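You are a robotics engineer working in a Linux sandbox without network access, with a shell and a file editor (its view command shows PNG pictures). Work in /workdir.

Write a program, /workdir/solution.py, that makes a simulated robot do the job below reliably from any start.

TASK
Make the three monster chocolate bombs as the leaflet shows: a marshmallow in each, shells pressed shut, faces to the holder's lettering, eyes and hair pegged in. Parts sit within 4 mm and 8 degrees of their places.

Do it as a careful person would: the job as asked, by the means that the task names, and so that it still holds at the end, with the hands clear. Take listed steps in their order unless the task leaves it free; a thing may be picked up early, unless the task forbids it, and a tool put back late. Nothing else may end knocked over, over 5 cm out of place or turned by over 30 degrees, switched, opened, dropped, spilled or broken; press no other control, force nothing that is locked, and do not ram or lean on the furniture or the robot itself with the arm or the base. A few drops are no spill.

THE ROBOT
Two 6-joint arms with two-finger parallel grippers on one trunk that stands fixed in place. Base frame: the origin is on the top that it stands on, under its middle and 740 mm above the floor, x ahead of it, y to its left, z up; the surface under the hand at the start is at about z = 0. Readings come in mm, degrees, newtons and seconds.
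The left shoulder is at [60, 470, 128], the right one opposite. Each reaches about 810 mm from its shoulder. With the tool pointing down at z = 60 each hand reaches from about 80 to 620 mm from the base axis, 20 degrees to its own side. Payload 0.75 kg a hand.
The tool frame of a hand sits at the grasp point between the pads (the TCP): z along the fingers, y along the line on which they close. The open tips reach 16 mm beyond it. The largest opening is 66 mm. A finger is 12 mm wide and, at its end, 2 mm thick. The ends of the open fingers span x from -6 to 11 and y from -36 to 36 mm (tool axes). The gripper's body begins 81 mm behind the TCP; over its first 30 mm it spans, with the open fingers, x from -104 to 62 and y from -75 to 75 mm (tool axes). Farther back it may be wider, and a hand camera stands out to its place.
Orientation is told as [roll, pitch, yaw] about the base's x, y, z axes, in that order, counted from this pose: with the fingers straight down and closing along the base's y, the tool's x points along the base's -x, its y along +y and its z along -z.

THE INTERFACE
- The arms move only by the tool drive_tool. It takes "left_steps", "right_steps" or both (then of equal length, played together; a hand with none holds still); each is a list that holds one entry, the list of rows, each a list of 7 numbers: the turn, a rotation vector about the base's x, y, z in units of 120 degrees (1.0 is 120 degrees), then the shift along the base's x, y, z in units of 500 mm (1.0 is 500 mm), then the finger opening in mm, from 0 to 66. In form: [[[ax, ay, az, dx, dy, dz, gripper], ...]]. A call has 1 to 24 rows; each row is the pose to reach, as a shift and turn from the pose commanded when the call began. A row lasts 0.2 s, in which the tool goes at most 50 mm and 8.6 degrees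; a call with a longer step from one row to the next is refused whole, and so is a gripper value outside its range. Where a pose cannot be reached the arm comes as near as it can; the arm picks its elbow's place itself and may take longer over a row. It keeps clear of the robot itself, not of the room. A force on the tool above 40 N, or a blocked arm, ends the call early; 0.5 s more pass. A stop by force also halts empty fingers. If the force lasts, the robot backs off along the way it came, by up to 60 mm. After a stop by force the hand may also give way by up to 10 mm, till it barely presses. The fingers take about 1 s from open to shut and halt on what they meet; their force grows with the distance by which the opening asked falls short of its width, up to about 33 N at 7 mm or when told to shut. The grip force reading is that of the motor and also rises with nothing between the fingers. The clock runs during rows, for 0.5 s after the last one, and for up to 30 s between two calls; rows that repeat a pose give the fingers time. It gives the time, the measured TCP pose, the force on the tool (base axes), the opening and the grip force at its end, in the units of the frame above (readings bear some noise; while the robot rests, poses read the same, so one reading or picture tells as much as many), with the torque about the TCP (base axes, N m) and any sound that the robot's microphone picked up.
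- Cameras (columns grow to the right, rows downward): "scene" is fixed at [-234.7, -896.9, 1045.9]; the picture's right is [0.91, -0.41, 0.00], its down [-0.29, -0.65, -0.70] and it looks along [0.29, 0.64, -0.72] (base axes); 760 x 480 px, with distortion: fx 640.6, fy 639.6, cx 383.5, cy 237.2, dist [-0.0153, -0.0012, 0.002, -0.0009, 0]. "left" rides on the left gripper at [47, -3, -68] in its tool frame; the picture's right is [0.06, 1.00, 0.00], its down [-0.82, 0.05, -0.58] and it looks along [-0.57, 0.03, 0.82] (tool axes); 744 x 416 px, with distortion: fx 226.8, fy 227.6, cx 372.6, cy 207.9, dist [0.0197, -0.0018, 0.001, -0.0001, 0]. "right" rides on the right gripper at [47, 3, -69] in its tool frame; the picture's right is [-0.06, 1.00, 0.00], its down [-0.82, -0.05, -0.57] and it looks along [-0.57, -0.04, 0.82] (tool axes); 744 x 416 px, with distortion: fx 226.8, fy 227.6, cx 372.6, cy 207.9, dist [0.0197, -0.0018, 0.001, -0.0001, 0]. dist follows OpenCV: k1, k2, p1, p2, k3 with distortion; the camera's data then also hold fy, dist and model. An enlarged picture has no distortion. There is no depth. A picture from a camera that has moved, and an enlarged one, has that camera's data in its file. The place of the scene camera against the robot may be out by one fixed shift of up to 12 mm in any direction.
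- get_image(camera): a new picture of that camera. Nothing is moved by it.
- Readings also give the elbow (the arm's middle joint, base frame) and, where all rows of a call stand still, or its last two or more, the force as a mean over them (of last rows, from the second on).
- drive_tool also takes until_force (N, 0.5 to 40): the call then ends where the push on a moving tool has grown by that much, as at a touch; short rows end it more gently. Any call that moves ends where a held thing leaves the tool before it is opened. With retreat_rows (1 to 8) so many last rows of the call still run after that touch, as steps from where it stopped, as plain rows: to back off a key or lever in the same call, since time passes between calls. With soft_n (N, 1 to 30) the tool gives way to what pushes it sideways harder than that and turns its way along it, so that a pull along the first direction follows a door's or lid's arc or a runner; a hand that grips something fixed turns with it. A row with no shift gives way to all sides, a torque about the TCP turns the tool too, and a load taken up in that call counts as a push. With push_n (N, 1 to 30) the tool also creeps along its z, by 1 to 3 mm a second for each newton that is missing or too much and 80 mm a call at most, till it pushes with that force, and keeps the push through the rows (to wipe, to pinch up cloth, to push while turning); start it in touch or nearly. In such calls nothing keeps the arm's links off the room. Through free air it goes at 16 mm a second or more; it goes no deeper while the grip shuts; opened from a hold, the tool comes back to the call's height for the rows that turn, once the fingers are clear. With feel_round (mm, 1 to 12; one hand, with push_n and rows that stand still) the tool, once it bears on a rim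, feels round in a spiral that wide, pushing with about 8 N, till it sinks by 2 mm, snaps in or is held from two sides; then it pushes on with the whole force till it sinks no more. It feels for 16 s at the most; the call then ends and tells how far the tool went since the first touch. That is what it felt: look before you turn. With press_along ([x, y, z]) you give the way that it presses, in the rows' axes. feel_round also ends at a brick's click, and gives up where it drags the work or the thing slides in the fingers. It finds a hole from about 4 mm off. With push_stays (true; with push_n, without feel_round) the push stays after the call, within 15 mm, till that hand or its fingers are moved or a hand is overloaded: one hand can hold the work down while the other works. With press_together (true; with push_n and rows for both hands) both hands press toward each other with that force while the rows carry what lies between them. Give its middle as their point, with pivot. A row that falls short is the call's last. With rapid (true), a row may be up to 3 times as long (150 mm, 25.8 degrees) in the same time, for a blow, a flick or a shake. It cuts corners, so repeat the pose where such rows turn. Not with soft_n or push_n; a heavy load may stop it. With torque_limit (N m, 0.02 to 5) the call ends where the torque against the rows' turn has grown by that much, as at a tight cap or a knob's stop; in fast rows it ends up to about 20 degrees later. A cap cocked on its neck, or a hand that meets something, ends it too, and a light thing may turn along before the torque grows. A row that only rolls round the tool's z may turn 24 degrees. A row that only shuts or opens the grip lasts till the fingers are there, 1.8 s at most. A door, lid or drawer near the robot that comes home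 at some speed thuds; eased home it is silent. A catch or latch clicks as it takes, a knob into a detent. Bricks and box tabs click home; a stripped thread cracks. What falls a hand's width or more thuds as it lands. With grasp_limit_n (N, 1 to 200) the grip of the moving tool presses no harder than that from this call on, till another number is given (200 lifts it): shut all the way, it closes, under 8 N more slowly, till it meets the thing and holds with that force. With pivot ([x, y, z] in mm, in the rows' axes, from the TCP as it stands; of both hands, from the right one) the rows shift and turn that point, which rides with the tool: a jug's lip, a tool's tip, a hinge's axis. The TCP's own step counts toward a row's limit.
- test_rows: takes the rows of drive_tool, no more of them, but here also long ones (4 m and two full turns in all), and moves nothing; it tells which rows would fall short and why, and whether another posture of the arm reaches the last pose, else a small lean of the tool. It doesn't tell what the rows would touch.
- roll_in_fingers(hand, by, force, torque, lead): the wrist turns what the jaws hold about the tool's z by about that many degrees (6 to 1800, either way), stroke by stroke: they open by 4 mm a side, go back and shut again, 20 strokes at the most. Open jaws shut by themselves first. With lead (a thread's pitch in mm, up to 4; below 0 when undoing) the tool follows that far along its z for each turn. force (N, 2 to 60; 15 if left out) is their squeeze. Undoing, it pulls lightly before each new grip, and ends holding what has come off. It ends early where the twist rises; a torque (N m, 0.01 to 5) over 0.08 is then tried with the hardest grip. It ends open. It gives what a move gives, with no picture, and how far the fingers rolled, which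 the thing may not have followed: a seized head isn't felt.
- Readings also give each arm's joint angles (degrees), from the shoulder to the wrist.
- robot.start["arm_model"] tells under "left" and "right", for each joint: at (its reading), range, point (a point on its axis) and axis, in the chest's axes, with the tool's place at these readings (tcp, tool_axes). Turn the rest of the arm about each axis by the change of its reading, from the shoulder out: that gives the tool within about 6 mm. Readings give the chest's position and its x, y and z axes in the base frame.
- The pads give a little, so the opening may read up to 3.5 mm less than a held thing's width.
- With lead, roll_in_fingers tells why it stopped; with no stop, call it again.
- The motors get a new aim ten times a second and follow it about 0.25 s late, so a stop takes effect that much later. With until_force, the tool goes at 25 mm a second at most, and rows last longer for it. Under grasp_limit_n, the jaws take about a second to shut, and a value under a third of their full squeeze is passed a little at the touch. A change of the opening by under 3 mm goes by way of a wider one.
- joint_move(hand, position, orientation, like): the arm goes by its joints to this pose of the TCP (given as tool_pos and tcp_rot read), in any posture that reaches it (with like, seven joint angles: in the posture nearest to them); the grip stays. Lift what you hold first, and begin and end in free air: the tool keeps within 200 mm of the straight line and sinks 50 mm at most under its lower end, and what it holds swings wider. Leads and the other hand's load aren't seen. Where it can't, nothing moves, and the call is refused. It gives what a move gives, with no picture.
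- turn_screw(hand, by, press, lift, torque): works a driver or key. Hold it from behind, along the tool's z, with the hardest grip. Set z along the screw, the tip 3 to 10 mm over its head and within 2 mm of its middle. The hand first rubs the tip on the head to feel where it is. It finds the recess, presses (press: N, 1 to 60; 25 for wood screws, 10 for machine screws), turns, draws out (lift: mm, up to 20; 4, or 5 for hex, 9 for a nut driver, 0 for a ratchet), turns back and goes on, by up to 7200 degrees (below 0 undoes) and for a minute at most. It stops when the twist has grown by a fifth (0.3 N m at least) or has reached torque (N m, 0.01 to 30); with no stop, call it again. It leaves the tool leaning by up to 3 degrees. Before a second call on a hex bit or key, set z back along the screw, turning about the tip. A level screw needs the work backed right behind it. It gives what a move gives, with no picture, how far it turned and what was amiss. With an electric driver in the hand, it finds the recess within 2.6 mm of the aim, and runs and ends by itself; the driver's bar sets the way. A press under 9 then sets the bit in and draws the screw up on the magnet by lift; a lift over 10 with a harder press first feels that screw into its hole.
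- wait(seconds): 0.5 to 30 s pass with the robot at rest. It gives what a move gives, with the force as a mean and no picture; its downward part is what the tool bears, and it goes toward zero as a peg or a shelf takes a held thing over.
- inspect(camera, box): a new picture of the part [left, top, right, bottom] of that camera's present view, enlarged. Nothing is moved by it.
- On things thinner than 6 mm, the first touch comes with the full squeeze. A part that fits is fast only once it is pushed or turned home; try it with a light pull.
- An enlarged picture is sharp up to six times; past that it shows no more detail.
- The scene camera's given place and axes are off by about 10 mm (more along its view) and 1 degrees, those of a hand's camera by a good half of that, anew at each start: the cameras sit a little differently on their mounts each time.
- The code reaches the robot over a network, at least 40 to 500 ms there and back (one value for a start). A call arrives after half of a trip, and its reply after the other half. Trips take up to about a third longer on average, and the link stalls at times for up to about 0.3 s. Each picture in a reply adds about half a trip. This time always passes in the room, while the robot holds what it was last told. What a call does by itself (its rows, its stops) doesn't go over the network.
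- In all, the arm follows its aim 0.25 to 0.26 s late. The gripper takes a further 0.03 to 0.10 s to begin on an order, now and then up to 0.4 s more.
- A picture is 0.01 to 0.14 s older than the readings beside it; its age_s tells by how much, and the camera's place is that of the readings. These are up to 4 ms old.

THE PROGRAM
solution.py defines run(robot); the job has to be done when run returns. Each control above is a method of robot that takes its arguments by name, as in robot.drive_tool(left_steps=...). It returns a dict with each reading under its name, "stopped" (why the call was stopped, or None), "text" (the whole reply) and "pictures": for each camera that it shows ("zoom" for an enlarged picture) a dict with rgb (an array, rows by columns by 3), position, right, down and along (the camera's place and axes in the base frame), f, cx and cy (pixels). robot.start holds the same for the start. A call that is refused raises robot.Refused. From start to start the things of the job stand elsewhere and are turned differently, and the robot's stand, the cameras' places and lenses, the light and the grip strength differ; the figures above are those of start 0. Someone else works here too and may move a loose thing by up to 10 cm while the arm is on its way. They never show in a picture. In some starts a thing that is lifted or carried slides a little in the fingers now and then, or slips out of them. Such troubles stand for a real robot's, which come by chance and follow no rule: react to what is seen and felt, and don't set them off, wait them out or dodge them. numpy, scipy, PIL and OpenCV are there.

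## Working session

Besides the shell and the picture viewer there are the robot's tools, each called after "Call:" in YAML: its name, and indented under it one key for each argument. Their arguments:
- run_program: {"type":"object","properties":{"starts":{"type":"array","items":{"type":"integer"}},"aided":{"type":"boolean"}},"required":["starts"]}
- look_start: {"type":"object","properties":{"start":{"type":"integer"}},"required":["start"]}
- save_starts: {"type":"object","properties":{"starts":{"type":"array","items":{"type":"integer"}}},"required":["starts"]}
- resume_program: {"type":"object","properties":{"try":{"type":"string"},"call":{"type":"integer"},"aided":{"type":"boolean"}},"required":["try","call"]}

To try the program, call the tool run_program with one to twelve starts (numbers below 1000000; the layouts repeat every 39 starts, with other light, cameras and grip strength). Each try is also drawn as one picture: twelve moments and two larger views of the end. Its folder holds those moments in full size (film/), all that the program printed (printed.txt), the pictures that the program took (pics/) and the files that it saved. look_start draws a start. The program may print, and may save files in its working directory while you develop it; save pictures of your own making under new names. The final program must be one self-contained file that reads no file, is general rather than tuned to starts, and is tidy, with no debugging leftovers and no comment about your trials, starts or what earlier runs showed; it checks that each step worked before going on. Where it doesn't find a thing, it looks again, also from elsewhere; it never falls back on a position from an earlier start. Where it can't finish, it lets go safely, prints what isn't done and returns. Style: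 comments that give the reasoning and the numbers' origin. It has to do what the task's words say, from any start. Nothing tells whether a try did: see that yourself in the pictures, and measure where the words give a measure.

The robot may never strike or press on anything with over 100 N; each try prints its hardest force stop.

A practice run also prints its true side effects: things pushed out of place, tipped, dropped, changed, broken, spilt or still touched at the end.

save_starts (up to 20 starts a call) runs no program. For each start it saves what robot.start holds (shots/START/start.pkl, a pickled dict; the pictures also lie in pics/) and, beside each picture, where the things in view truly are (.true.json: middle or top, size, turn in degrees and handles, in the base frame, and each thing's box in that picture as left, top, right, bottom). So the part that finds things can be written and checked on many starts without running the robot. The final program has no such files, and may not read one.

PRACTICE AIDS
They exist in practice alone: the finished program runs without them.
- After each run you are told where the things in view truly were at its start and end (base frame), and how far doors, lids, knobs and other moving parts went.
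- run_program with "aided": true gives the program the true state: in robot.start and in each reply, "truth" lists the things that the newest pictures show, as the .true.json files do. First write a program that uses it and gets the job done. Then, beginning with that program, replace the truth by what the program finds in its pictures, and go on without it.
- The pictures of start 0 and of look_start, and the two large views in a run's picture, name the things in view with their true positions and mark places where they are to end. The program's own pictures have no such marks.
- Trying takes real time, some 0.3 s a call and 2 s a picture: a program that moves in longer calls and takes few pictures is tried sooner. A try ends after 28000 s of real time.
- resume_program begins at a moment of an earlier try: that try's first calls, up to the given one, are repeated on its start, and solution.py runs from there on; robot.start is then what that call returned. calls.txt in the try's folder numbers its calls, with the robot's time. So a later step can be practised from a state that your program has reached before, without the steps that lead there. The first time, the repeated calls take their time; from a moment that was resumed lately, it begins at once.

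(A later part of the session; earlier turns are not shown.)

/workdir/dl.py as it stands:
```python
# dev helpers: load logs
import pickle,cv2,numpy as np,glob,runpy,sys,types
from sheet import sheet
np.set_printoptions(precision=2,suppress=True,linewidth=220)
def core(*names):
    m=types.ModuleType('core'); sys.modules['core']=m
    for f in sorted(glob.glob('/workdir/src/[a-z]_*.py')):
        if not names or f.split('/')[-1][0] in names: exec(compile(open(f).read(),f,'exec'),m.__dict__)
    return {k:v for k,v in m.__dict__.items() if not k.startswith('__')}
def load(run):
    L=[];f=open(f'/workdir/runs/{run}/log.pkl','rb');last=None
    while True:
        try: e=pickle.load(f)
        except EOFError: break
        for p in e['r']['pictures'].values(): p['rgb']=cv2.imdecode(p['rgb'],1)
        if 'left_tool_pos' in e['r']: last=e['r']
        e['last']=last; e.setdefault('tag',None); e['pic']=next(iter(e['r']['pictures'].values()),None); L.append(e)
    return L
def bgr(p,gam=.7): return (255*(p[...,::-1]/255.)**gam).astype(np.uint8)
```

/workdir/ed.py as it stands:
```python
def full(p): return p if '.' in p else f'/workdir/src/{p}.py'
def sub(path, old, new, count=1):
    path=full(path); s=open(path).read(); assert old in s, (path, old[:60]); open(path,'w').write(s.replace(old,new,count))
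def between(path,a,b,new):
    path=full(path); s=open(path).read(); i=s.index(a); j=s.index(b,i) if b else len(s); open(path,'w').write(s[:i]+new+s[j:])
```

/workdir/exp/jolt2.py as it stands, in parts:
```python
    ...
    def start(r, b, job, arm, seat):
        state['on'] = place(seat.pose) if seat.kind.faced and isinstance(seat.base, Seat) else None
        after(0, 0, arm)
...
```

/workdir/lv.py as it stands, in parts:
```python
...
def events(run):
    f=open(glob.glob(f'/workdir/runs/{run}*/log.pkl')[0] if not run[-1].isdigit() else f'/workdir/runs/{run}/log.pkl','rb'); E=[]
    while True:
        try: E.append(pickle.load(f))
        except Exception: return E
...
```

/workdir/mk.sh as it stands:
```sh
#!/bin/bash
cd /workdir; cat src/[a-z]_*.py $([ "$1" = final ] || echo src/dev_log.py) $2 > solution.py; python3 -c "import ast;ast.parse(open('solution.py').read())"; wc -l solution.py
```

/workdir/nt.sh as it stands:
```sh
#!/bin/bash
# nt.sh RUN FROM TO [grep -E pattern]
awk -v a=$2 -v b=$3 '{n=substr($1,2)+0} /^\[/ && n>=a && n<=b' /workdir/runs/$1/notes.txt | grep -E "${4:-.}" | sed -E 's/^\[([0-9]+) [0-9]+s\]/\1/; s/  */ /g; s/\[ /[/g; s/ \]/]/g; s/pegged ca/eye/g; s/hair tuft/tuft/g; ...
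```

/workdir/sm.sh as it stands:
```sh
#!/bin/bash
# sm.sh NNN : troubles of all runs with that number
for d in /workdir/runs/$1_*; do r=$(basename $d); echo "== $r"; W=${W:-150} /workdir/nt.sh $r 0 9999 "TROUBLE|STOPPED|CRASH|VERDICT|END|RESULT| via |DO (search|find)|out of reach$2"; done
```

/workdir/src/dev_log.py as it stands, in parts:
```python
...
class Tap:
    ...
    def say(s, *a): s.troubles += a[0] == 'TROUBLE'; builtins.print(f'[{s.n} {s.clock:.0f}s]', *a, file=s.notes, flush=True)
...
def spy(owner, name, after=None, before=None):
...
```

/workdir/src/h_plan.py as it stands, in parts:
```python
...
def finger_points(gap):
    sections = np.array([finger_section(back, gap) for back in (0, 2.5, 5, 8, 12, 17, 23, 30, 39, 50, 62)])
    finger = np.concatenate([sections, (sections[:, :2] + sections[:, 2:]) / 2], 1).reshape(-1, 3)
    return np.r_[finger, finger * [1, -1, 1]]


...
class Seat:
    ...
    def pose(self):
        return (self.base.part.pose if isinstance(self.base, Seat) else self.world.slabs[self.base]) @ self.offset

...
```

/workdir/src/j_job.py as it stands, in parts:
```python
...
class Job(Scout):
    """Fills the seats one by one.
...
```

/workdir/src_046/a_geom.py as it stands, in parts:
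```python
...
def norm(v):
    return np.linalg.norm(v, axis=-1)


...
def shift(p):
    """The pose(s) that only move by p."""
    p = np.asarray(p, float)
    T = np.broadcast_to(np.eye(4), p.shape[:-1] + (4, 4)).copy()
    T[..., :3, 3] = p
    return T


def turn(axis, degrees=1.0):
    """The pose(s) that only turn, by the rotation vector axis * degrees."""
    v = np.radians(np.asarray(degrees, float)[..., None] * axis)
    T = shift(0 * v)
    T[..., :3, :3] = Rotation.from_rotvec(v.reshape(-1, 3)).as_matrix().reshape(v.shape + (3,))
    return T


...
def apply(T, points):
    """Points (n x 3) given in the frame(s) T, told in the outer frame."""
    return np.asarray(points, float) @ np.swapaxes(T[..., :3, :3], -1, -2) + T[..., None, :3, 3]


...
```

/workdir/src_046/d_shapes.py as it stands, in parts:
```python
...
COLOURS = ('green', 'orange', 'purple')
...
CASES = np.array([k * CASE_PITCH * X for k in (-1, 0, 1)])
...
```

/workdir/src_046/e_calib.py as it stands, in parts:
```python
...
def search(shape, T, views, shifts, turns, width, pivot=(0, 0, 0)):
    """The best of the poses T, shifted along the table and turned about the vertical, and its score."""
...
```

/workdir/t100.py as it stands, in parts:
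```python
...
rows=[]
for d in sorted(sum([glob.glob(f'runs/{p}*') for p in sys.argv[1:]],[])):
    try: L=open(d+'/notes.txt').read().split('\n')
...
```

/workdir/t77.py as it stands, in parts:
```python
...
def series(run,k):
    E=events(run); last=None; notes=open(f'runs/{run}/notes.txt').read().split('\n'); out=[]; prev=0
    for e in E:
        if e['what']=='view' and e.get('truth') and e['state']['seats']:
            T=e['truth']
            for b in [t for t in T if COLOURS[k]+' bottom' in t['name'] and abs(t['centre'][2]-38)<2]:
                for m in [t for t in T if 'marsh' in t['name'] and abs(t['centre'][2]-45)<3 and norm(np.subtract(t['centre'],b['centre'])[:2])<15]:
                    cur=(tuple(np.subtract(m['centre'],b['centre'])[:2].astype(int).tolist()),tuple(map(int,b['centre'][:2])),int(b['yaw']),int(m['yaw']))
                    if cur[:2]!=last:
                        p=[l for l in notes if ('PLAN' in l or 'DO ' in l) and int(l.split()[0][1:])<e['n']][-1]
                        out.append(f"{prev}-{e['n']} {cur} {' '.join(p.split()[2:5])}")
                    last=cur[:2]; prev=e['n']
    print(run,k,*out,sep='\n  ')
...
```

```bash
cd /workdir && cat > t102.py <<'E'
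# last seen offsets of marshmallow and bowl in the holder's frame
from lv import *
allr=[]
for d in sorted(sum([glob.glob(f'runs/{p}*') for p in sys.argv[1:]],[])):
    try: E=events(d[5:])
    except: continue
    last={}; H=None
    for e in E:
        T=e.get('truth') if e['what']=='view' else None
        if not T: continue
        for h in T:
            if 'holder' in h['name']: H=shift([*h['centre'][:2],0])@turn(Z,h['yaw'])
        if H is None: continue
        for b in [t for t in T if 'bottom' in t['name'] and abs(t['centre'][2]-38)<2]:
            for m in [t for t in T if 'marsh' in t['name'] and abs(t['centre'][2]-45)<3 and norm(np.subtract(t['centre'],b['centre'])[:2])<15]:
                k=COLOURS.index(b['name'].split()[0]); c=apply(H,[CASES[k]])[0][:2]
                last.setdefault(k,[]).append((e['n'],np.subtract(m['centre'][:2],c),np.subtract(b['centre'][:2],c)))
    for k,v in last.items():
        n,m,b=v[-1]; allr.append((norm(m),norm(b),norm(m-b),d[5:],k,n,norm(v[0][1]),norm(v[0][1]-v[0][2])))
allr.sort(reverse=True); print(len(allr))
for r in allr[:14]: print('mm %.1f bowl %.1f rel %.1f'%r[:3],*r[3:6],'first mm %.1f rel %.1f'%r[6:])
a=np.array([r[:3] for r in allr]); print(np.percentile(a,[50,75,90,97],axis=0).round(1))
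E
python3 t102.py 038 039 040 043 046; python3 - <<'E'
import json,glob
f=sorted(glob.glob('/workdir/shots/*/pics/*scene*.true.json')+glob.glob('/workdir/shots/*/*scene*.true.json'))[0]
d=json.load(open(f)); print(f, json.dumps(d)[:900])
E
```

```text
150
mm 4.8 bowl 1.7 rel 3.2 040_start119 2 589 first mm 3.4 rel 1.4
mm 4.2 bowl 1.4 rel 2.8 046_start154 1 574 first mm 1.0 rel 1.4
mm 3.6 bowl 2.2 rel 1.4 046_start152 2 575 first mm 2.0 rel 1.4
mm 3.6 bowl 2.2 rel 1.4 038_start93 2 614 first mm 2.2 rel 2.0
mm 3.5 bowl 1.4 rel 2.2 040_start118 0 634 first mm 0.3 rel 1.0
mm 3.2 bowl 2.2 rel 1.0 046_start155 1 679 first mm 3.2 rel 2.0
mm 3.2 bowl 2.2 rel 1.0 043_start135 0 670 first mm 0.0 rel 1.0
mm 3.2 bowl 2.0 rel 1.4 043_start138 1 613 first mm 2.0 rel 1.0
mm 3.2 bowl 2.0 rel 1.4 043_start137 0 671 first mm 2.2 rel 1.0
mm 3.2 bowl 2.0 rel 1.4 039_start108 2 641 first mm 2.0 rel 0.0
mm 3.2 bowl 2.0 rel 1.4 038_start109 1 605 first mm 2.2 rel 1.0
mm 3.2 bowl 1.4 rel 2.0 039_start106 0 596 first mm 1.0 rel 0.0
mm 3.2 bowl 1.0 rel 2.2 039_start112 1 660 first mm 2.2 rel 1.4
mm 3.0 bowl 2.0 rel 1.0 046_start152 0 575 first mm 2.0 rel 1.0
[[1.9 1.4 1. ]
 [2.2 1.7 1.4]
 [2.9 2.2 2.2]
 [3.3 2.2 2.9]]
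/workdir/shots/0/pics/000_scene.true.json {"time_s": 0.0, "things": [{"name": "case holder", "centre": [229.0, 24.0, 26.0], "size": [260.0, 100.0, 28.0], "yaw": 56.0, "tilt": 0, "foot_top_z": [12.0, 40.0], "box": [364, 177, 424, 266]}, {"name": "green bottom shell", "centre": [104.0, 269.0, 12.0], "size": [55.0, 55.0, 23.0], "yaw": 124.0, "tilt": 0, "foot_top_z": [0.0, 23.0], "box": [295, 162, 317, 180]}, {"name": "large marshmallow", "centre": [430.0, 8.0, 22.0], "size": [22.0, 22.0, 20.0], "yaw": 68.0, "tilt": 0, "foot_top_z": [12.0, 32.0]}, {"name": "pegged candy eye", "centre": [438.0, -52.0, 21.0], "size": [15.0, 15.0, 18.0], "yaw": -71.0, "tilt": 0, "foot_top_z": [12.0, 30.0]}, {"name": "pegged candy eye", "centre": [417.0, -323.0, 21.0], "size": [15.0, 15.0, 18.0], "yaw": -25.0, "tilt": 0, "foot_top_z": [12.0, 30.0], "box": [550, 297, 559, 305]}, {"name": "hair tuft", "centre": [436.0, -191.0, 24.0], "size": [15.0, 15.0, 
```

```bash
cd /workdir && cat > t103.py <<'E'
from lv import *
def trace(run,k):
    E=events(run); H=None; prev=None; out=[]
    notes=open(f'runs/{run}/notes.txt').read().split('\n')
    plans=[(int(l.split()[0][1:]),' '.join(l.split()[3:5])[:10]) for l in notes if ' PLAN ' in l]+[(int(l.split()[0][1:]),'STRAIGHTEN') for l in notes if 'DO straighten' in l]
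    for e in E:
        T=e.get('truth') if e['what']=='view' else None
        if not T: continue
        for h in T:
            if 'holder' in h['name']: H=shift([*h['centre'][:2],0])@turn(Z,h['yaw'])
        if H is None: continue
        for b in [t for t in T if COLOURS[k]+' bottom' in t['name'] and abs(t['centre'][2]-38)<4]:
            for m in [t for t in T if 'marsh' in t['name'] and abs(t['centre'][2]-45)<4 and norm(np.subtract(t['centre'],b['centre'])[:2])<15]:
                cur=(tuple(b['centre'][:2]),tuple(m['centre'][:2]),b['yaw'])
                if cur!=prev: out.append(f"{e['n']} {[p for n,p in sorted(plans) if n<=e['n']][-1]} c{apply(H,[CASES[k]])[0][:2].round(1)} b{np.int32(cur[0])} rel{np.int32(np.subtract(cur[1],cur[0]))} y{cur[2]:.0f}")
                prev=cur
    print(run,k,*out,sep='\n  ')
for a in sys.argv[1:]: trace(a.split(':')[0],int(a.split(':')[1]))
E
python3 t103.py 046_start154:1 046_start152:2 040_start119:2
```

```text
046_start154
  1
  232 marshmallo c[240.   8.] b[240   9] rel[-1 -1] y-57
  301 orange fac c[240.   8.] b[240   9] rel[-1 -2] y-57
  312 purple fac c[240.   8.] b[240   9] rel[-1 -1] y-57
  414 eye [ c[240.   8.] b[239   8] rel[-1 -2] y-58
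  440 eye [ c[240.   8.] b[239   7] rel[-1 -1] y-57
  514 hair tuft c[240.   8.] b[239   7] rel[-2 -1] y-57
  537 hair tuft c[240.   8.] b[239   7] rel[-2 -2] y-58
046_start152
  2
  233 green face c[290. -77.] b[289 -76] rel[-1 -1] y-144
  318 purple fac c[290. -77.] b[289 -76] rel[-1 -1] y-145
  455 eye [ c[290. -77.] b[289 -77] rel[-1 -1] y-144
  477 hair tuft c[290. -77.] b[289 -78] rel[-1 -2] y-144
  550 hair tuft c[290. -77.] b[289 -79] rel[-1 -1] y-147
040_start119
  2
  238 green face c[351.7  71.1] b[350  70] rel[-1 -1] y95
  322 purple fac c[351.7  71.1] b[351  70] rel[-3 -1] y98
  453 eye [ c[351.7  71.1] b[351  69] rel[-3  0] y98
  477 hair tuft c[351.7  71.1] b[351  70] rel[-3  0] y99
  551 hair tuft c[351.7  71.1] b[350  70] rel[-3 -1] y103
  589 STRAIGHTEN c[351.7  71.1] b[350  71] rel[-3 -1] y99
```

```bash
cd /workdir && cat > t104.py <<'E'
import re,glob,sys,numpy as np
rows=[]
v=lambda s,k='miss':np.array(re.search(k+r' \[(.*?)\]',s).group(1).split(),float)
pos=lambda s:np.array(re.findall(r'\[([^\]]*)\] tilt',s)[-1].split(),float)
for d in sorted(sum([glob.glob(f'runs/{p}*') for p in sys.argv[1:]],[])):
    L=open(d+'/notes.txt').read().split('\n')
    for i,l in enumerate(L):
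        if 'PLAN marsh' in l and 'to goal' in l:
            blk=[]
            for m in L[i+1:i+40]:
                if 'PLAN' in m or 'TROUBLE' in m: break
                blk.append(m)
            de=[m for m in blk if 'descend' in m]; fo=[m for m in blk if 'follow marsh' in m]; ba=[m for m in blk if ' base ' in m]; tr=[m for m in blk if ' truth ' in m]
            if len(de)>=2 and len(fo)>=2 and len(ba)>=2 and blk.index(ba[-1])>blk.index(de[-1]):
                P=pos(fo[-1]); t=float(re.search(r'tilt ([\d.]+)',fo[-1]).group(1))
                rel=(P-pos(ba[-1]))[:2]
                T=re.findall(r'(\w+ \w+)\[(.*?)\]',tr[-1]) if tr else []
                tm=[np.array(x.split(),float) for n,x in T if 'large' in n]; tb=[np.array(x.split(),float) for n,x in T if ' b' in n]
                trel=(tm[0]-tb[0])[:2] if tm and tb else np.full(2,np.nan)
                rows.append((*v(de[-1])[:3],*rel,*trel,'left' in l,float(re.search(r'lean (\d+)',l).group(1))))
a=np.array(rows); print(len(a)); n=lambda x:np.hypot(*x.T)
print('miss',np.percentile(n(a[:,:2]),[25,50,75,90]).round(2),'z',np.percentile(a[:,2],[10,50,90]))
print('rel',np.percentile(n(a[:,3:5]),[25,50,75,90,97]).round(2),[(t,(n(a[:,3:5])>t).mean().round(2)) for t in (1,1.2,1.4,1.8)])
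print('rel+miss',np.percentile(n(a[:,3:5]+a[:,:2]),[25,50,75,90,97]).round(2))
for h in (0,1):
    s=(a[:,7]==h)&np.isfinite(a[:,5]); print('left' if h else 'right',s.sum(),'mean rel',a[s,3:5].mean(0).round(2),'truth rel',a[s,5:7].mean(0).round(2),'sd rel',a[s,3:5].std(0).round(2),'sd err',(a[s,3:5]-a[s,5:7]).std(0).round(2),'mean miss',a[s,:2].mean(0).round(2))
E
python3 t104.py 038 039 040 043 046 047
```

```text
176
miss [0.39 0.6  0.81 0.95] z [-1.  -0.2  0.6]
rel [0.58 0.91 1.26 1.63 2.01] [(1, np.float64(0.41)), (1.2, np.float64(0.28)), (1.4, np.float64(0.21)), (1.8, np.float64(0.06))]
rel+miss [0.45 0.76 1.17 1.54 1.97]
right 136 mean rel [-0.07 -0.19] truth rel [-0.07 -0.13] sd rel [0.68 0.85] sd err [0.42 0.46] mean miss [-0.01 -0.11]
left 38 mean rel [-0.12  0.21] truth rel [-0.21  0.29] sd rel [0.64 0.92] sd err [0.45 0.48] mean miss [-0.03  0.18]
```

```bash
cd /workdir && python3 - <<'E'
from ed import sub
sub('h_plan','min(1.4 + 0.4 * self.tries, 3.4)','min(1 + 0.35 * self.tries, 3.4)')
E
cat > exp/cock1.py <<'E'

def experiment(rb):
    rng = np.random.default_rng(int(abs(rb.start['left_tool_pos'][0]) * 10))
    line_up = Job.line_up; todo = [COLOURS[rng.integers(3)]]
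    def skew(job, arm, seat):
        tool = line_up(job, arm, seat)
        if seat.kind.faced and isinstance(seat.base, Seat) and seat.kind.family in todo:
            d = rng.uniform(3.3, 5.5) * turn(Z, rng.uniform(0, 360))[:3, 0]
            rb.say('  SKEW', d.round(1)); todo.clear()
            tool = shift(d) @ tool
        return tool
    Job.line_up = skew
    spy(Job, 'grasp', lambda r, b, job, arm, part, tool: part.kind.faced and rb.say('  GRASP', r, 'tips', apply(arm.pose, finger_points(arm.gap))[:, 2].min().round(1), 'origin', part.pose[2, 3].round(1), 'gap', arm.gap))
E
./mk.sh dev exp/cock1.py && python3 -c "import solution" && rm -rf src_048 && cp -r src src_048
```

```text
2379 solution.py
```

Call:
run_program:
  starts: [163,164,165,166,167,168,169,170,171,192]
  aided: true

```text
start 163: the program ran to its end; ended at 1111 s after 610 calls; force stops 0; side effects: none; picture: runs/048_start163/film.png
truly, at the start (base frame, mm): case holder middle [220.0, 100.0, 26.0], turned 5.0 degrees; green bottom shell middle [493.0, 321.0, 12.0], turned 125.0 degrees; large marshmallow middle [434.0, -89.0, 22.0], turned -126.0 degrees; pegged candy eye middle [263.0, -348.0, 21.0], turned -99.0 degrees; pegged candy eye middle [374.0, -315.0, 21.0], turned -75.0 degrees; hair tuft middle [297.0, -312.0, 24.0], turned 76.0 degrees; orange bottom shell middle [243.0, 305.0, 24.0], turned -175.0 degrees; large marshmallow middle [426.0, -250.0, 22.0], turned -54.0 degrees; pegged candy eye middle [208.0, -94.0, 21.0], turned -62.0 degrees; pegged candy eye middle [203.0, -350.0, 21.0], turned -102.0 degrees; hair tuft middle [197.0, -165.0, 24.0], turned 109.0 degrees; purple bottom shell middle [262.0, -109.0, 24.0], turned 9.0 degrees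; large marshmallow middle [405.0, 17.0, 22.0], turned -24.0 degrees; pegged candy eye middle [480.0, -261.0, 9.0], turned 78.0 degrees; pegged candy eye middle [152.0, -10.0, 21.0], turned -87.0 degrees; hair tuft middle [388.0, -20.0, 24.0], turned 9.0 degrees
truly, at the end (base frame, mm): case holder middle [220.0, 100.0, 26.0], turned 5.0 degrees; green bottom shell middle [134.0, 92.0, 38.0], turned 129.0 degrees; pegged candy eye middle [229.0, 96.0, 78.0], turned -96.0 degrees; pegged candy eye middle [144.0, 89.0, 78.0], turned -33.0 degrees; hair tuft middle [133.0, 105.0, 81.0], turned 91.0 degrees; orange bottom shell middle [219.0, 100.0, 38.0], turned -170.0 degrees; pegged candy eye middle [294.0, 102.0, 78.0], turned 6.0 degrees; pegged candy eye middle [210.0, 96.0, 78.0], turned 112.0 degrees; hair tuft middle [302.0, 120.0, 81.0], turned 73.0 degrees; purple bottom shell middle [303.0, 107.0, 38.0], turned 12.0 degrees; pegged candy eye middle [125.0, 86.0, 78.0], turned 113.0 degrees; pegged candy eye middle [312.0, 103.0, 78.0], turned -76.0 degrees; hair tuft middle [218.0, 113.0, 81.0], turned 11.0 degrees; green face shell middle [134.0, 92.0, 60.0], turned 7.0 degrees; orange face shell middle [219.0, 100.0, 60.0], turned 3.0 degrees; purple face shell middle [303.0, 107.0, 60.0], turned 2.0 degrees
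All three bombs are made.
VERDICT off (2.7, 'eye') tilt 0 yaws [2, -2, -2] unseen 3 troubles 0

start 164: the program ran to its end; ended at 1297 s after 646 calls; force stops 0; side effects: none; picture: runs/048_start164/film.png
truly, at the start (base frame, mm): case holder middle [243.0, -33.0, 26.0], turned 0.0 degrees; green bottom shell middle [186.0, 70.0, 24.0], turned -5.0 degrees; large marshmallow middle [482.0, -238.0, 11.0], turned -89.0 degrees; pegged candy eye middle [126.0, 46.0, 9.0], turned -111.0 degrees; pegged candy eye middle [228.0, -136.0, 21.0], turned -173.0 degrees; hair tuft middle [121.0, -113.0, 12.0], turned 156.0 degrees; orange bottom shell middle [141.0, 164.0, 24.0], turned 169.0 degrees; large marshmallow middle [321.0, -408.0, 11.0], turned -179.0 degrees; pegged candy eye middle [372.0, -351.0, 21.0], turned 140.0 degrees; pegged candy eye middle [363.0, 72.0, 21.0], turned 42.0 degrees; hair tuft middle [299.0, 67.0, 24.0], turned 10.0 degrees; purple bottom shell middle [463.0, 344.0, 24.0], turned 169.0 degrees; large marshmallow middle [415.0, -77.0, 22.0], turned 177.0 degrees; pegged candy eye middle [409.0, -140.0, 21.0], turned -165.0 degrees; pegged candy eye middle [358.0, -312.0, 21.0], turned 136.0 degrees; hair tuft middle [278.0, -164.0, 24.0], turned 135.0 degrees
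truly, at the end (base frame, mm): case holder middle [243.0, -33.0, 26.0], turned 0.0 degrees; green bottom shell middle [157.0, -34.0, 38.0], turned -5.0 degrees; pegged candy eye middle [319.0, -37.0, 78.0], turned -91.0 degrees; pegged candy eye middle [338.0, -37.0, 78.0], turned 144.0 degrees; hair tuft middle [158.0, -20.0, 81.0], turned 55.0 degrees; orange bottom shell middle [241.0, -34.0, 38.0], turned 161.0 degrees; pegged candy eye middle [232.0, -38.0, 78.0], turned 105.0 degrees; pegged candy eye middle [147.0, -37.0, 78.0], turned 77.0 degrees; hair tuft middle [241.0, -21.0, 81.0], turned -105.0 degrees; purple bottom shell middle [329.0, -33.0, 38.0], turned -119.0 degrees; large marshmallow middle [157.0, -35.0, 45.0], turned 175.0 degrees; pegged candy eye middle [251.0, -38.0, 78.0], turned -170.0 degrees; pegged candy eye middle [166.0, -38.0, 78.0], turned -179.0 degrees; hair tuft middle [329.0, -20.0, 81.0], turned 140.0 degrees; green face shell middle [157.0, -34.0, 60.0], turned -3.0 degrees; orange face shell middle [241.0, -34.0, 60.0], turned 0.0 degrees
All three bombs are made.
VERDICT off (171.0, 'marsh') tilt 0 yaws [-4, 1, -1] unseen 0 troubles 0

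start 165: the program ran to its end; ended at 1092 s after 585 calls; force stops 0; side effects: none; picture: runs/048_start165/film.png
truly, at the start (base frame, mm): case holder middle [272.0, 20.0, 26.0], turned 95.0 degrees; green bottom shell middle [249.0, 315.0, 24.0], turned -60.0 degrees; large marshmallow middle [360.0, -325.0, 22.0], turned -61.0 degrees; pegged candy eye middle [173.0, -131.0, 21.0], turned 64.0 degrees; pegged candy eye middle [169.0, -70.0, 21.0], turned -70.0 degrees; hair tuft middle [343.0, -150.0, 24.0], turned 5.0 degrees; orange bottom shell middle [387.0, 137.0, 24.0], turned -91.0 degrees; large marshmallow middle [437.0, -316.0, 22.0], turned 72.0 degrees; pegged candy eye middle [199.0, -371.0, 21.0], turned -89.0 degrees; pegged candy eye middle [113.0, 102.0, 9.0], turned 47.0 degrees; hair tuft middle [120.0, -5.0, 12.0], turned 8.0 degrees; purple bottom shell middle [106.0, 255.0, 12.0], turned -2.0 degrees; large marshmallow middle [448.0, -108.0, 22.0], turned -168.0 degrees; pegged candy eye middle [369.0, 45.0, 21.0], turned -159.0 degrees; pegged candy eye middle [176.0, -229.0, 21.0], turned 54.0 degrees; hair tuft middle [380.0, -90.0, 24.0], turned -97.0 degrees
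truly, at the end (base frame, mm): case holder middle [272.0, 20.0, 26.0], turned 95.0 degrees; green bottom shell middle [279.0, -64.0, 38.0], turned 38.0 degrees; pegged candy eye middle [284.0, -74.0, 78.0], turned 20.0 degrees; pegged candy eye middle [274.0, 32.0, 78.0], turned -138.0 degrees; hair tuft middle [259.0, 20.0, 81.0], turned -167.0 degrees; orange bottom shell middle [272.0, 22.0, 38.0], turned -87.0 degrees; pegged candy eye middle [277.0, 12.0, 78.0], turned -177.0 degrees; pegged candy eye middle [268.0, 97.0, 78.0], turned -7.0 degrees; hair tuft middle [250.0, 106.0, 81.0], turned -161.0 degrees; purple bottom shell middle [264.0, 106.0, 38.0], turned 1.0 degrees; pegged candy eye middle [267.0, 116.0, 78.0], turned 107.0 degrees; pegged candy eye middle [282.0, -55.0, 78.0], turned -41.0 degrees; hair tuft middle [266.0, -66.0, 81.0], turned -96.0 degrees; green face shell middle [279.0, -64.0, 60.0], turned 95.0 degrees; orange face shell middle [272.0, 22.0, 60.0], turned 97.0 degrees; purple face shell middle [264.0, 106.0, 60.0], turned 92.0 degrees
All three bombs are made.
VERDICT off (2.9, 'tuft') tilt 0 yaws [1, 3, -3] unseen 0 troubles 0

start 166: the program ran to its end; ended at 1254 s after 728 calls; force stops 0; side effects: none; picture: runs/048_start166/film.png
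truly, at the start (base frame, mm): case holder middle [312.0, 59.0, 26.0], turned -19.0 degrees; green bottom shell middle [197.0, 353.0, 24.0], turned 22.0 degrees; large marshmallow middle [441.0, -166.0, 22.0], turned 70.0 degrees; pegged candy eye middle [195.0, -160.0, 21.0], turned -141.0 degrees; pegged candy eye middle [285.0, -148.0, 21.0], turned -81.0 degrees; hair tuft middle [423.0, -128.0, 24.0], turned -76.0 degrees; orange bottom shell middle [214.0, 200.0, 24.0], turned 0.0 degrees; large marshmallow middle [301.0, -374.0, 22.0], turned 160.0 degrees; pegged candy eye middle [369.0, -89.0, 21.0], turned -60.0 degrees; hair tuft middle [371.0, -341.0, 24.0], turned 82.0 degrees; purple bottom shell middle [108.0, -71.0, 12.0], turned 98.0 degrees; large marshmallow middle [369.0, -215.0, 22.0], turned 77.0 degrees; pegged candy eye middle [261.0, -55.0, 21.0], turned -49.0 degrees; pegged candy eye middle [354.0, -165.0, 21.0], turned -156.0 degrees; hair tuft middle [318.0, -329.0, 24.0], turned -170.0 degrees; green face shell middle [461.0, 358.0, 29.0], turned 52.0 degrees
truly, at the end (base frame, mm): case holder middle [312.0, 59.0, 26.0], turned -19.0 degrees; green bottom shell middle [232.0, 86.0, 38.0], turned 23.0 degrees; pegged candy eye middle [302.0, 57.0, 78.0], turned -154.0 degrees; pegged candy eye middle [380.0, 31.0, 78.0], turned -154.0 degrees; hair tuft middle [395.0, 45.0, 81.0], turned -140.0 degrees; orange bottom shell middle [312.0, 57.0, 38.0], turned -5.0 degrees; pegged candy eye middle [240.0, 79.0, 78.0], turned -43.0 degrees; pegged candy eye middle [398.0, 25.0, 78.0], turned 25.0 degrees; hair tuft middle [236.0, 99.0, 81.0], turned 12.0 degrees; purple bottom shell middle [390.0, 32.0, 38.0], turned 95.0 degrees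; pegged candy eye middle [222.0, 85.0, 78.0], turned -9.0 degrees; pegged candy eye middle [320.0, 50.0, 78.0], turned -72.0 degrees; hair tuft middle [316.0, 70.0, 81.0], turned 154.0 degrees; green face shell middle [232.0, 86.0, 60.0], turned -19.0 degrees; orange face shell middle [312.0, 57.0, 60.0], turned -17.0 degrees; purple face shell middle [390.0, 32.0, 60.0], turned -19.0 degrees
All three bombs are made.
VERDICT off (169.8, 'marsh') tilt 0 yaws [2, 0, 0] unseen 0 troubles 1

start 167: the program ran to its end; ended at 1556 s after 824 calls; force stops 0; side effects: none; picture: runs/048_start167/film.png
truly, at the start (base frame, mm): case holder middle [356.0, 3.0, 26.0], turned 70.0 degrees; green bottom shell middle [107.0, 279.0, 12.0], turned -103.0 degrees; large marshmallow middle [211.0, -149.0, 22.0], turned 87.0 degrees; pegged candy eye middle [400.0, -367.0, 21.0], turned -124.0 degrees; hair tuft middle [401.0, -296.0, 24.0], turned -93.0 degrees; orange bottom shell middle [193.0, -5.0, 24.0], turned 13.0 degrees; large marshmallow middle [153.0, -285.0, 22.0], turned -147.0 degrees; pegged candy eye middle [366.0, -270.0, 21.0], turned 63.0 degrees; pegged candy eye middle [126.0, -161.0, 9.0], turned -88.0 degrees; hair tuft middle [357.0, -340.0, 24.0], turned 115.0 degrees; purple bottom shell middle [268.0, 389.0, 24.0], turned 21.0 degrees; large marshmallow middle [404.0, -169.0, 22.0], turned -60.0 degrees; pegged candy eye middle [408.0, -250.0, 21.0], turned -167.0 degrees; pegged candy eye middle [178.0, -337.0, 21.0], turned 89.0 degrees; hair tuft middle [318.0, -341.0, 24.0], turned -138.0 degrees; green face shell middle [418.0, 348.0, 29.0], turned -89.0 degrees
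truly, at the end (base frame, mm): case holder middle [356.0, 3.0, 26.0], turned 70.0 degrees; green bottom shell middle [328.0, -79.0, 38.0], turned -42.0 degrees; pegged candy eye middle [329.0, -89.0, 78.0], turned -94.0 degrees; pegged candy eye middle [385.0, 73.0, 78.0], turned -114.0 degrees; hair tuft middle [343.0, 7.0, 81.0], turned -161.0 degrees; orange bottom shell middle [355.0, 2.0, 38.0], turned 8.0 degrees; pegged candy eye middle [356.0, -8.0, 78.0], turned 83.0 degrees; pegged candy eye middle [335.0, -72.0, 78.0], turned -60.0 degrees; hair tuft middle [371.0, 87.0, 81.0], turned 15.0 degrees; purple bottom shell middle [384.0, 83.0, 38.0], turned 20.0 degrees; pegged candy eye middle [362.0, 10.0, 78.0], turned -159.0 degrees; pegged candy eye middle [391.0, 90.0, 78.0], turned -25.0 degrees; hair tuft middle [315.0, -75.0, 81.0], turned 99.0 degrees; green face shell middle [328.0, -79.0, 60.0], turned 69.0 degrees; orange face shell middle [355.0, 2.0, 60.0], turned 71.0 degrees; purple face shell middle [384.0, 83.0, 60.0], turned 71.0 degrees
All three bombs are made.
VERDICT off (2.7, 'tuft') tilt 0 yaws [1, 1, 1] unseen 3 troubles 4

start 168: the program ran to its end; ended at 1215 s after 656 calls; force stops 0; side effects: none; picture: runs/048_start168/film.png
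truly, at the start (base frame, mm): case holder middle [340.0, 8.0, 26.0], turned -90.0 degrees; green bottom shell middle [220.0, 312.0, 24.0], turned 162.0 degrees; large marshmallow middle [160.0, -275.0, 11.0], turned 90.0 degrees; pegged candy eye middle [244.0, -231.0, 21.0], turned 170.0 degrees; pegged candy eye middle [422.0, 23.0, 21.0], turned 31.0 degrees; hair tuft middle [265.0, -123.0, 24.0], turned -89.0 degrees; orange bottom shell middle [427.0, 229.0, 24.0], turned 83.0 degrees; large marshmallow middle [223.0, -353.0, 22.0], turned -76.0 degrees; pegged candy eye middle [210.0, -177.0, 21.0], turned 117.0 degrees; pegged candy eye middle [488.0, -40.0, 21.0], turned -42.0 degrees; hair tuft middle [238.0, 8.0, 24.0], turned 105.0 degrees; purple bottom shell middle [244.0, -60.0, 24.0], turned 81.0 degrees; large marshmallow middle [495.0, -356.0, 22.0], turned -21.0 degrees; pegged candy eye middle [218.0, -318.0, 21.0], turned 101.0 degrees; pegged candy eye middle [238.0, -155.0, 21.0], turned 143.0 degrees; hair tuft middle [397.0, -381.0, 24.0], turned 90.0 degrees
truly, at the end (base frame, mm): case holder middle [340.0, 8.0, 26.0], turned -90.0 degrees; green bottom shell middle [340.0, 93.0, 38.0], turned 160.0 degrees; pegged candy eye middle [336.0, 17.0, 78.0], turned -83.0 degrees; pegged candy eye middle [336.0, 84.0, 78.0], turned 8.0 degrees; hair tuft middle [354.0, -77.0, 81.0], turned -150.0 degrees; orange bottom shell middle [339.0, 8.0, 38.0], turned 77.0 degrees; pegged candy eye middle [336.0, -86.0, 78.0], turned 115.0 degrees; pegged candy eye middle [336.0, -67.0, 78.0], turned -173.0 degrees; hair tuft middle [353.0, 94.0, 81.0], turned 74.0 degrees; purple bottom shell middle [340.0, -77.0, 38.0], turned 79.0 degrees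; pegged candy eye middle [336.0, -2.0, 78.0], turned 40.0 degrees; pegged candy eye middle [336.0, 103.0, 78.0], turned 89.0 degrees; hair tuft middle [353.0, 8.0, 81.0], turned 36.0 degrees; green face shell middle [340.0, 93.0, 60.0], turned -87.0 degrees; orange face shell middle [339.0, 8.0, 60.0], turned -89.0 degrees; purple face shell middle [340.0, -77.0, 60.0], turned -89.0 degrees
All three bombs are made.
VERDICT off (1.0, 'tuft') tilt 0 yaws [1, 1, -1] unseen 3 troubles 1

start 169: the program ran to its end; ended at 1635 s after 771 calls; force stops 0; side effects: none; picture: runs/048_start169/film.png
truly, at the start (base frame, mm): case holder middle [268.0, 23.0, 26.0], turned -70.0 degrees; green bottom shell middle [381.0, 304.0, 24.0], turned -152.0 degrees; large marshmallow middle [355.0, -168.0, 22.0], turned -13.0 degrees; pegged candy eye middle [431.0, -57.0, 21.0], turned -103.0 degrees; pegged candy eye middle [257.0, -332.0, 21.0], turned 100.0 degrees; hair tuft middle [125.0, -175.0, 12.0], turned -84.0 degrees; orange bottom shell middle [410.0, 156.0, 24.0], turned 36.0 degrees; large marshmallow middle [318.0, -339.0, 22.0], turned 149.0 degrees; pegged candy eye middle [513.0, -289.0, 9.0], turned -79.0 degrees; pegged candy eye middle [155.0, -255.0, 21.0], turned 36.0 degrees; hair tuft middle [273.0, -416.0, 12.0], turned -94.0 degrees; purple bottom shell middle [104.0, 176.0, 12.0], turned 11.0 degrees; large marshmallow middle [434.0, 26.0, 22.0], turned 96.0 degrees; pegged candy eye middle [188.0, -334.0, 21.0], turned -17.0 degrees; pegged candy eye middle [118.0, -26.0, 9.0], turned 125.0 degrees; hair tuft middle [270.0, -339.0, 24.0], turned 162.0 degrees
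truly, at the end (base frame, mm): case holder middle [268.0, 23.0, 26.0], turned -70.0 degrees; green bottom shell middle [239.0, 101.0, 38.0], turned -150.0 degrees; pegged candy eye middle [262.0, 30.0, 78.0], turned 116.0 degrees; pegged candy eye middle [231.0, 109.0, 78.0], turned 169.0 degrees; hair tuft middle [281.0, 25.0, 81.0], turned -71.0 degrees; orange bottom shell middle [268.0, 22.0, 38.0], turned 28.0 degrees; pegged candy eye middle [294.0, -67.0, 78.0], turned -147.0 degrees; pegged candy eye middle [267.0, 12.0, 78.0], turned -28.0 degrees; hair tuft middle [251.0, 105.0, 81.0], turned 115.0 degrees; purple bottom shell middle [295.0, -57.0, 38.0], turned 134.0 degrees; pegged candy eye middle [238.0, 91.0, 78.0], turned 125.0 degrees; pegged candy eye middle [288.0, -50.0, 78.0], turned -38.0 degrees; hair tuft middle [308.0, -53.0, 81.0], turned 112.0 degrees; green face shell middle [239.0, 101.0, 60.0], turned -70.0 degrees; orange face shell middle [268.0, 22.0, 60.0], turned -72.0 degrees; purple face shell middle [295.0, -57.0, 60.0], turned -72.0 degrees
All three bombs are made.
VERDICT off (2.6, 'tuft') tilt 0 yaws [-1, -5, -1] unseen 3 troubles 7

start 170: the program ran to its end; ended at 1374 s after 642 calls; force stops 0; side effects: none; picture: runs/048_start170/film.png
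truly, at the start (base frame, mm): case holder middle [290.0, 8.0, 26.0], turned -90.0 degrees; green bottom shell middle [388.0, 2.0, 24.0], turned 98.0 degrees; large marshmallow middle [210.0, -144.0, 22.0], turned -51.0 degrees; pegged candy eye middle [421.0, -363.0, 21.0], turned -112.0 degrees; pegged candy eye middle [239.0, -324.0, 21.0], turned 151.0 degrees; hair tuft middle [62.0, -72.0, 8.0], turned 71.0 degrees; orange bottom shell middle [459.0, 329.0, 24.0], turned -167.0 degrees; large marshmallow middle [187.0, -290.0, 22.0], turned -109.0 degrees; pegged candy eye middle [209.0, 33.0, 21.0], turned -77.0 degrees; pegged candy eye middle [344.0, -317.0, 21.0], turned -127.0 degrees; hair tuft middle [296.0, -323.0, 19.0], turned -180.0 degrees; purple bottom shell middle [106.0, 122.0, 12.0], turned 145.0 degrees; large marshmallow middle [490.0, -262.0, 11.0], turned -89.0 degrees; pegged candy eye middle [420.0, -111.0, 21.0], turned -117.0 degrees; pegged candy eye middle [349.0, -413.0, 7.0], turned -180.0 degrees; hair tuft middle [170.0, -177.0, 24.0], turned 102.0 degrees
truly, at the end (base frame, mm): case holder middle [290.0, 9.0, 26.0], turned -90.0 degrees; green bottom shell middle [289.0, 93.0, 38.0], turned 96.0 degrees; pegged candy eye middle [286.0, -85.0, 78.0], turned 39.0 degrees; pegged candy eye middle [284.0, 102.0, 78.0], turned -55.0 degrees; hair tuft middle [303.0, 93.0, 81.0], turned -37.0 degrees; orange bottom shell middle [289.0, 8.0, 38.0], turned -173.0 degrees; pegged candy eye middle [285.0, 83.0, 78.0], turned -5.0 degrees; pegged candy eye middle [284.0, -1.0, 78.0], turned 174.0 degrees; hair tuft middle [304.0, -75.0, 81.0], turned 162.0 degrees; purple bottom shell middle [290.0, -75.0, 38.0], turned 28.0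 degrees; pegged candy eye middle [285.0, 18.0, 78.0], turned -167.0 degrees; pegged candy eye middle [286.0, -66.0, 78.0], turned -179.0 degrees; hair tuft middle [302.0, 7.0, 81.0], turned -73.0 degrees; green face shell middle [289.0, 93.0, 60.0], turned -90.0 degrees; orange face shell middle [289.0, 8.0, 60.0], turned -92.0 degrees; purple face shell middle [290.0, -75.0, 60.0], turned -90.0 degrees
All three bombs are made.
VERDICT off (2.3, 'tuft') tilt 0 yaws [2, -4, 1] unseen 3 troubles 0

start 171: the program ran to its end; ended at 1584 s after 887 calls; force stops 0; side effects: none; picture: runs/048_start171/film.png
truly, at the start (base frame, mm): case holder middle [290.0, 8.0, 26.0], turned -90.0 degrees; green bottom shell middle [216.0, 288.0, 24.0], turned -122.0 degrees; large marshmallow middle [202.0, -83.0, 22.0], turned 112.0 degrees; pegged candy eye middle [413.0, -307.0, 21.0], turned -175.0 degrees; pegged candy eye middle [337.0, -411.0, 9.0], turned -147.0 degrees; hair tuft middle [475.0, -308.0, 12.0], turned -46.0 degrees; orange bottom shell middle [203.0, 198.0, 24.0], turned -62.0 degrees; large marshmallow middle [436.0, -144.0, 22.0], turned 93.0 degrees; pegged candy eye middle [382.0, -376.0, 21.0], turned 124.0 degrees; pegged candy eye middle [170.0, 31.0, 21.0], turned -145.0 degrees; hair tuft middle [455.0, -110.0, 24.0], turned 69.0 degrees; purple bottom shell middle [399.0, -12.0, 24.0], turned -131.0 degrees; large marshmallow middle [269.0, -400.0, 11.0], turned 1.0 degrees; pegged candy eye middle [188.0, -341.0, 21.0], turned 28.0 degrees; pegged candy eye middle [463.0, -260.0, 21.0], turned -83.0 degrees; hair tuft middle [156.0, -29.0, 24.0], turned 29.0 degrees
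truly, at the end (base frame, mm): case holder middle [290.0, 8.0, 26.0], turned -90.0 degrees; green bottom shell middle [291.0, 93.0, 38.0], turned -116.0 degrees; pegged candy eye middle [286.0, 17.0, 78.0], turned -144.0 degrees; pegged candy eye middle [287.0, -67.0, 78.0], turned -88.0 degrees; hair tuft middle [303.0, 7.0, 81.0], turned -51.0 degrees; orange bottom shell middle [290.0, 8.0, 38.0], turned -56.0 degrees; pegged candy eye middle [285.0, -2.0, 78.0], turned 149.0 degrees; pegged candy eye middle [287.0, 103.0, 78.0], turned -140.0 degrees; hair tuft middle [304.0, -77.0, 81.0], turned -39.0 degrees; purple bottom shell middle [290.0, -77.0, 38.0], turned -130.0 degrees; pegged candy eye middle [287.0, 84.0, 78.0], turned -60.0 degrees; pegged candy eye middle [287.0, -86.0, 78.0], turned -78.0 degrees; hair tuft middle [305.0, 93.0, 81.0], turned -32.0 degrees; green face shell middle [291.0, 93.0, 60.0], turned -90.0 degrees; orange face shell middle [290.0, 8.0, 60.0], turned -92.0 degrees; purple face shell middle [290.0, -77.0, 60.0], turned -91.0 degrees
All three bombs are made.
VERDICT off (1.8, 'tuft') tilt 0 yaws [-1, -2, -1] unseen 3 troubles 4

start 192: the program ran to its end; ended at 1200 s after 629 calls; force stops 0; side effects: none; picture: runs/048_start192/film.png
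truly, at the start (base frame, mm): case holder middle [357.0, -11.0, 26.0], turned 100.0 degrees; green bottom shell middle [422.0, 281.0, 24.0], turned 169.0 degrees; large marshmallow middle [461.0, -250.0, 22.0], turned -143.0 degrees; pegged candy eye middle [141.0, -311.0, 21.0], turned -24.0 degrees; pegged candy eye middle [234.0, -440.0, 7.0], turned 178.0 degrees; hair tuft middle [80.0, -4.0, 7.0], turned 131.0 degrees; orange bottom shell middle [106.0, 92.0, 12.0], turned 152.0 degrees; large marshmallow middle [114.0, -221.0, 11.0], turned -90.0 degrees; pegged candy eye middle [170.0, -168.0, 21.0], turned 120.0 degrees; pegged candy eye middle [171.0, -228.0, 21.0], turned 57.0 degrees; hair tuft middle [111.0, -132.0, 12.0], turned -55.0 degrees; purple bottom shell middle [297.0, 193.0, 24.0], turned 60.0 degrees; large marshmallow middle [443.0, -350.0, 22.0], turned 75.0 degrees; pegged candy eye middle [106.0, 29.0, 9.0], turned 7.0 degrees; pegged candy eye middle [460.0, -18.0, 21.0], turned 17.0 degrees; hair tuft middle [200.0, -332.0, 24.0], turned 45.0 degrees
truly, at the end (base frame, mm): case holder middle [357.0, -11.0, 26.0], turned 100.0 degrees; green bottom shell middle [371.0, -96.0, 38.0], turned 126.0 degrees; pegged candy eye middle [376.0, -104.0, 78.0], turned 19.0 degrees; pegged candy eye middle [350.0, 64.0, 78.0], turned 140.0 degrees; hair tuft middle [332.0, 71.0, 81.0], turned 85.0 degrees; orange bottom shell middle [356.0, -11.0, 38.0], turned 147.0 degrees; pegged candy eye middle [374.0, -86.0, 78.0], turned 81.0 degrees; pegged candy eye middle [359.0, -2.0, 78.0], turned 54.0 degrees; hair tuft middle [342.0, -13.0, 81.0], turned -171.0 degrees; purple bottom shell middle [345.0, 73.0, 38.0], turned 57.0 degrees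; pegged candy eye middle [347.0, 83.0, 78.0], turned 19.0 degrees; pegged candy eye middle [361.0, -20.0, 78.0], turned 125.0 degrees; hair tuft middle [358.0, -98.0, 81.0], turned -118.0 degrees; green face shell middle [371.0, -96.0, 60.0], turned 98.0 degrees; orange face shell middle [356.0, -11.0, 60.0], turned 97.0 degrees; purple face shell middle [345.0, 73.0, 60.0], turned 100.0 degrees
All three bombs are made.
VERDICT off (2.8, 'tuft') tilt 0 yaws [-2, -4, -1] unseen 3 troubles 1
```

```bash
cd /workdir; ./sm.sh 048 "|SKEW|GRASP.*tips [45]" | grep -vE "RESULT|VERDICT|END|find_slab" | cut -c1-120; python3 t102.py 048 | head -8
```

```text
== 048_start163
275 SKEW [-3.7 2.7 0]
293 GRASP True tips 51.5 origin 51.3 gap 52.3
== 048_start164
226 PLAN mm [478 -238 11] tilt 88 cost 7.3 right lean 40 via [421.9 -343.3 12] tilt 0.0@0 yaw -0 1.8s
309 SKEW [-3.7 -3.7 0]
637 GRASP True tips 44 origin 50 gap 53.9
== 048_start165
312 SKEW [-1.3 -4 0]
== 048_start166
262 DO search_seats
266 DO search_all
396 SKEW [4.9 0 0]
408 TROUBLE the pF is not as it was put
419 GRASP True tips 49.7 origin 52.3 gap 53.3
564 PLAN eye [282 -148 21] tilt 180 cost 12.4 right lean 45 via [419.3 -352.6 19.4] tilt 90.0@90 yaw 90 2.2s
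706 GRASP True tips 42.3 origin 49 gap 54.1
721 GRASP True tips 43.3 origin 49.4 gap 54.5
== 048_start167
174 TROUBLE the pB is no longer where it was
331 SKEW [3.2 -3.9 0]
342 TROUBLE the pF did not stay as it was put
361 DO search_seats
372 GRASP True tips 51.7 origin 51.6 gap 53.7
644 TROUBLE the tuft is not straight in its socket
659 PLAN tuft [318 -75 84] tilt 180 cost 11.1 left lean 52 via [416.8 350.3 19.4] tilt 90.0@45 yaw 45 3.0s
762 TROUBLE the tuft does not go in
== 048_start168
177 TROUBLE the pB is no longer where it was
259 PLAN mm [159 -275 11] tilt 92 cost 7.5 right lean 40 via [424.3 -343.9 12] tilt 0.0@0 yaw 0 2.5s
308 SKEW [-3.7 1.3 0]
412 PLAN eye [240 -157 21] tilt 180 cost 12.2 right lean 45 via [221 126.2 19.4] tilt 90.0@45 yaw 45 11.5s
== 048_start169
321 SKEW [0.9 -4.3 0]
349 TROUBLE the eye is no longer where it was
392 PLAN eye [258 -333 21] tilt 180 cost 14.6 right lean 45 via [168.2 -98.1 19.4] tilt 90.0@45 yaw 45 11.8s
494 PLAN eye [515 -289 9] tilt 180 cost 12.5 right lean 45 via [425.8 -349 19.4] tilt 90.0@90 yaw 90 2.5s
542 PLAN eye [67 45 7] tilt 89 cost 10.9 left lean 39 via [415.3 353.5 19.4] tilt 90.0@45 yaw 45 2.0s
547 TEXT ["left hand out of reach, approached asFr as the arm can: row 4 (row 4: the arm would meet the robot'sBdy; shor
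547 TROUBLE the left arm fell short of a pose
548 PLAN eye [67 45 5] tilt 90 cost 12.3 right lean 45 via [425.8 -349 19.4] tilt 90.0@90 yaw 90 2.1s
551 TROUBLE the eye is no longer where it was
556 PLAN eye [67 45 7] tilt 90 cost 14.8 left lean 37 via [415.3 353.5 19.4] tilt 90.0@45 yaw 45 2.5s
561 TEXT ["left hand out of reach, approached asFr as the arm can: row 3 (row 3: the arm would meet the robot'sBdy; shor
561 TROUBLE the left arm fell short of a pose
562 PLAN eye [67 45 5] tilt 90 cost 14.1 right lean 45 via [425.8 -349 19.4] tilt 90.0@90 yaw 90 2.3s
565 TROUBLE the eye is no longer where it was
573 PLAN eye [67 44 7] tilt 91 cost 15.2 left lean 37 via [415.3 353.5 19.4] tilt 90.0@45 yaw 45 2.3s
574 TEXT ["left hand out of reach, approached asFr as the arm can: row 12 (row 12: the arm would meet the robot'sBdy; sh
574 TROUBLE the left arm fell short of a pose
575 PLAN eye [67 44 7] tilt 91 cost 16 right lean 44 via [425.8 -349 19.4] tilt 90.0@90 yaw 90 2.3s
622 PLAN tuft [275 -415 11] tilt 180 cost 13.4 right lean 45 via [166.2 -100.1 19.4] tilt 90.0@45 yaw 45 4.9s
695 TROUBLE the tuft is no longer where it was
713 PLAN tuft [270 -353 20] tilt 91 cost 11 right lean 1 via [185.5 -92.1 19.4] tilt 90.0@180 yaw 180 2.0s
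== 048_start170
222 PLAN mm [493 -257 11] tilt 85 cost 7.6 right lean 50 via [428.9 -312.9 12] tilt 0.0@0 yaw -0 2.4s
307 SKEW [-3.5 0.3 0]
328 GRASP True tips 51 origin 51.8 gap 53.7
635 GRASP True tips 43.5 origin 48.5 gap 53.8
== 048_start171
263 SKEW [1.4 -4.8 0]
525 DO search_seats
544 DO search_all
580 PLAN eye [333 -414 8] tilt 180 cost 13.7 right lean 45 via [420.1 -335.5 19.4] tilt 90.0@-90 yaw -90 2.4s
633 TROUBLE the place for the tuft is not as it was
643 TROUBLE the eye is not straight in its socket
643 TROUBLE the eye is not straight in its socket
745 TROUBLE the tuft did not stay in its socket
764 PLAN tuft [367 82 20] tilt 90 cost 8.9 left lean 0 via [427 344.7 19.3] tilt 90.0@90 yaw 90 4.9s
874 GRASP True tips 42.1 origin 49.3 gap 54.3
== 048_start192
276 SKEW [0.4 -4.2 0]
287 TROUBLE the gF did not stay as it was put
299 GRASP True tips 50.4 origin 52.1 gap 53.7
30
mm 4.5 bowl 2.2 rel 2.2 048_start164 1 644 first mm 1.0 rel 1.0
mm 4.0 bowl 1.4 rel 3.2 048_start170 1 640 first mm 1.4 rel 0.0
mm 3.5 bowl 1.9 rel 2.2 048_start169 0 769 first mm 1.9 rel 1.4
mm 3.2 bowl 1.4 rel 2.0 048_start170 0 640 first mm 0.0 rel 1.0
mm 3.0 bowl 2.4 rel 1.0 048_start167 0 822 first mm 1.3 rel 1.4
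mm 3.0 bowl 2.1 rel 2.0 048_start169 2 769 first mm 1.1 rel 1.0
mm 2.2 bowl 2.2 rel 2.0 048_start170 2 601 first mm 1.0 rel 1.0
```

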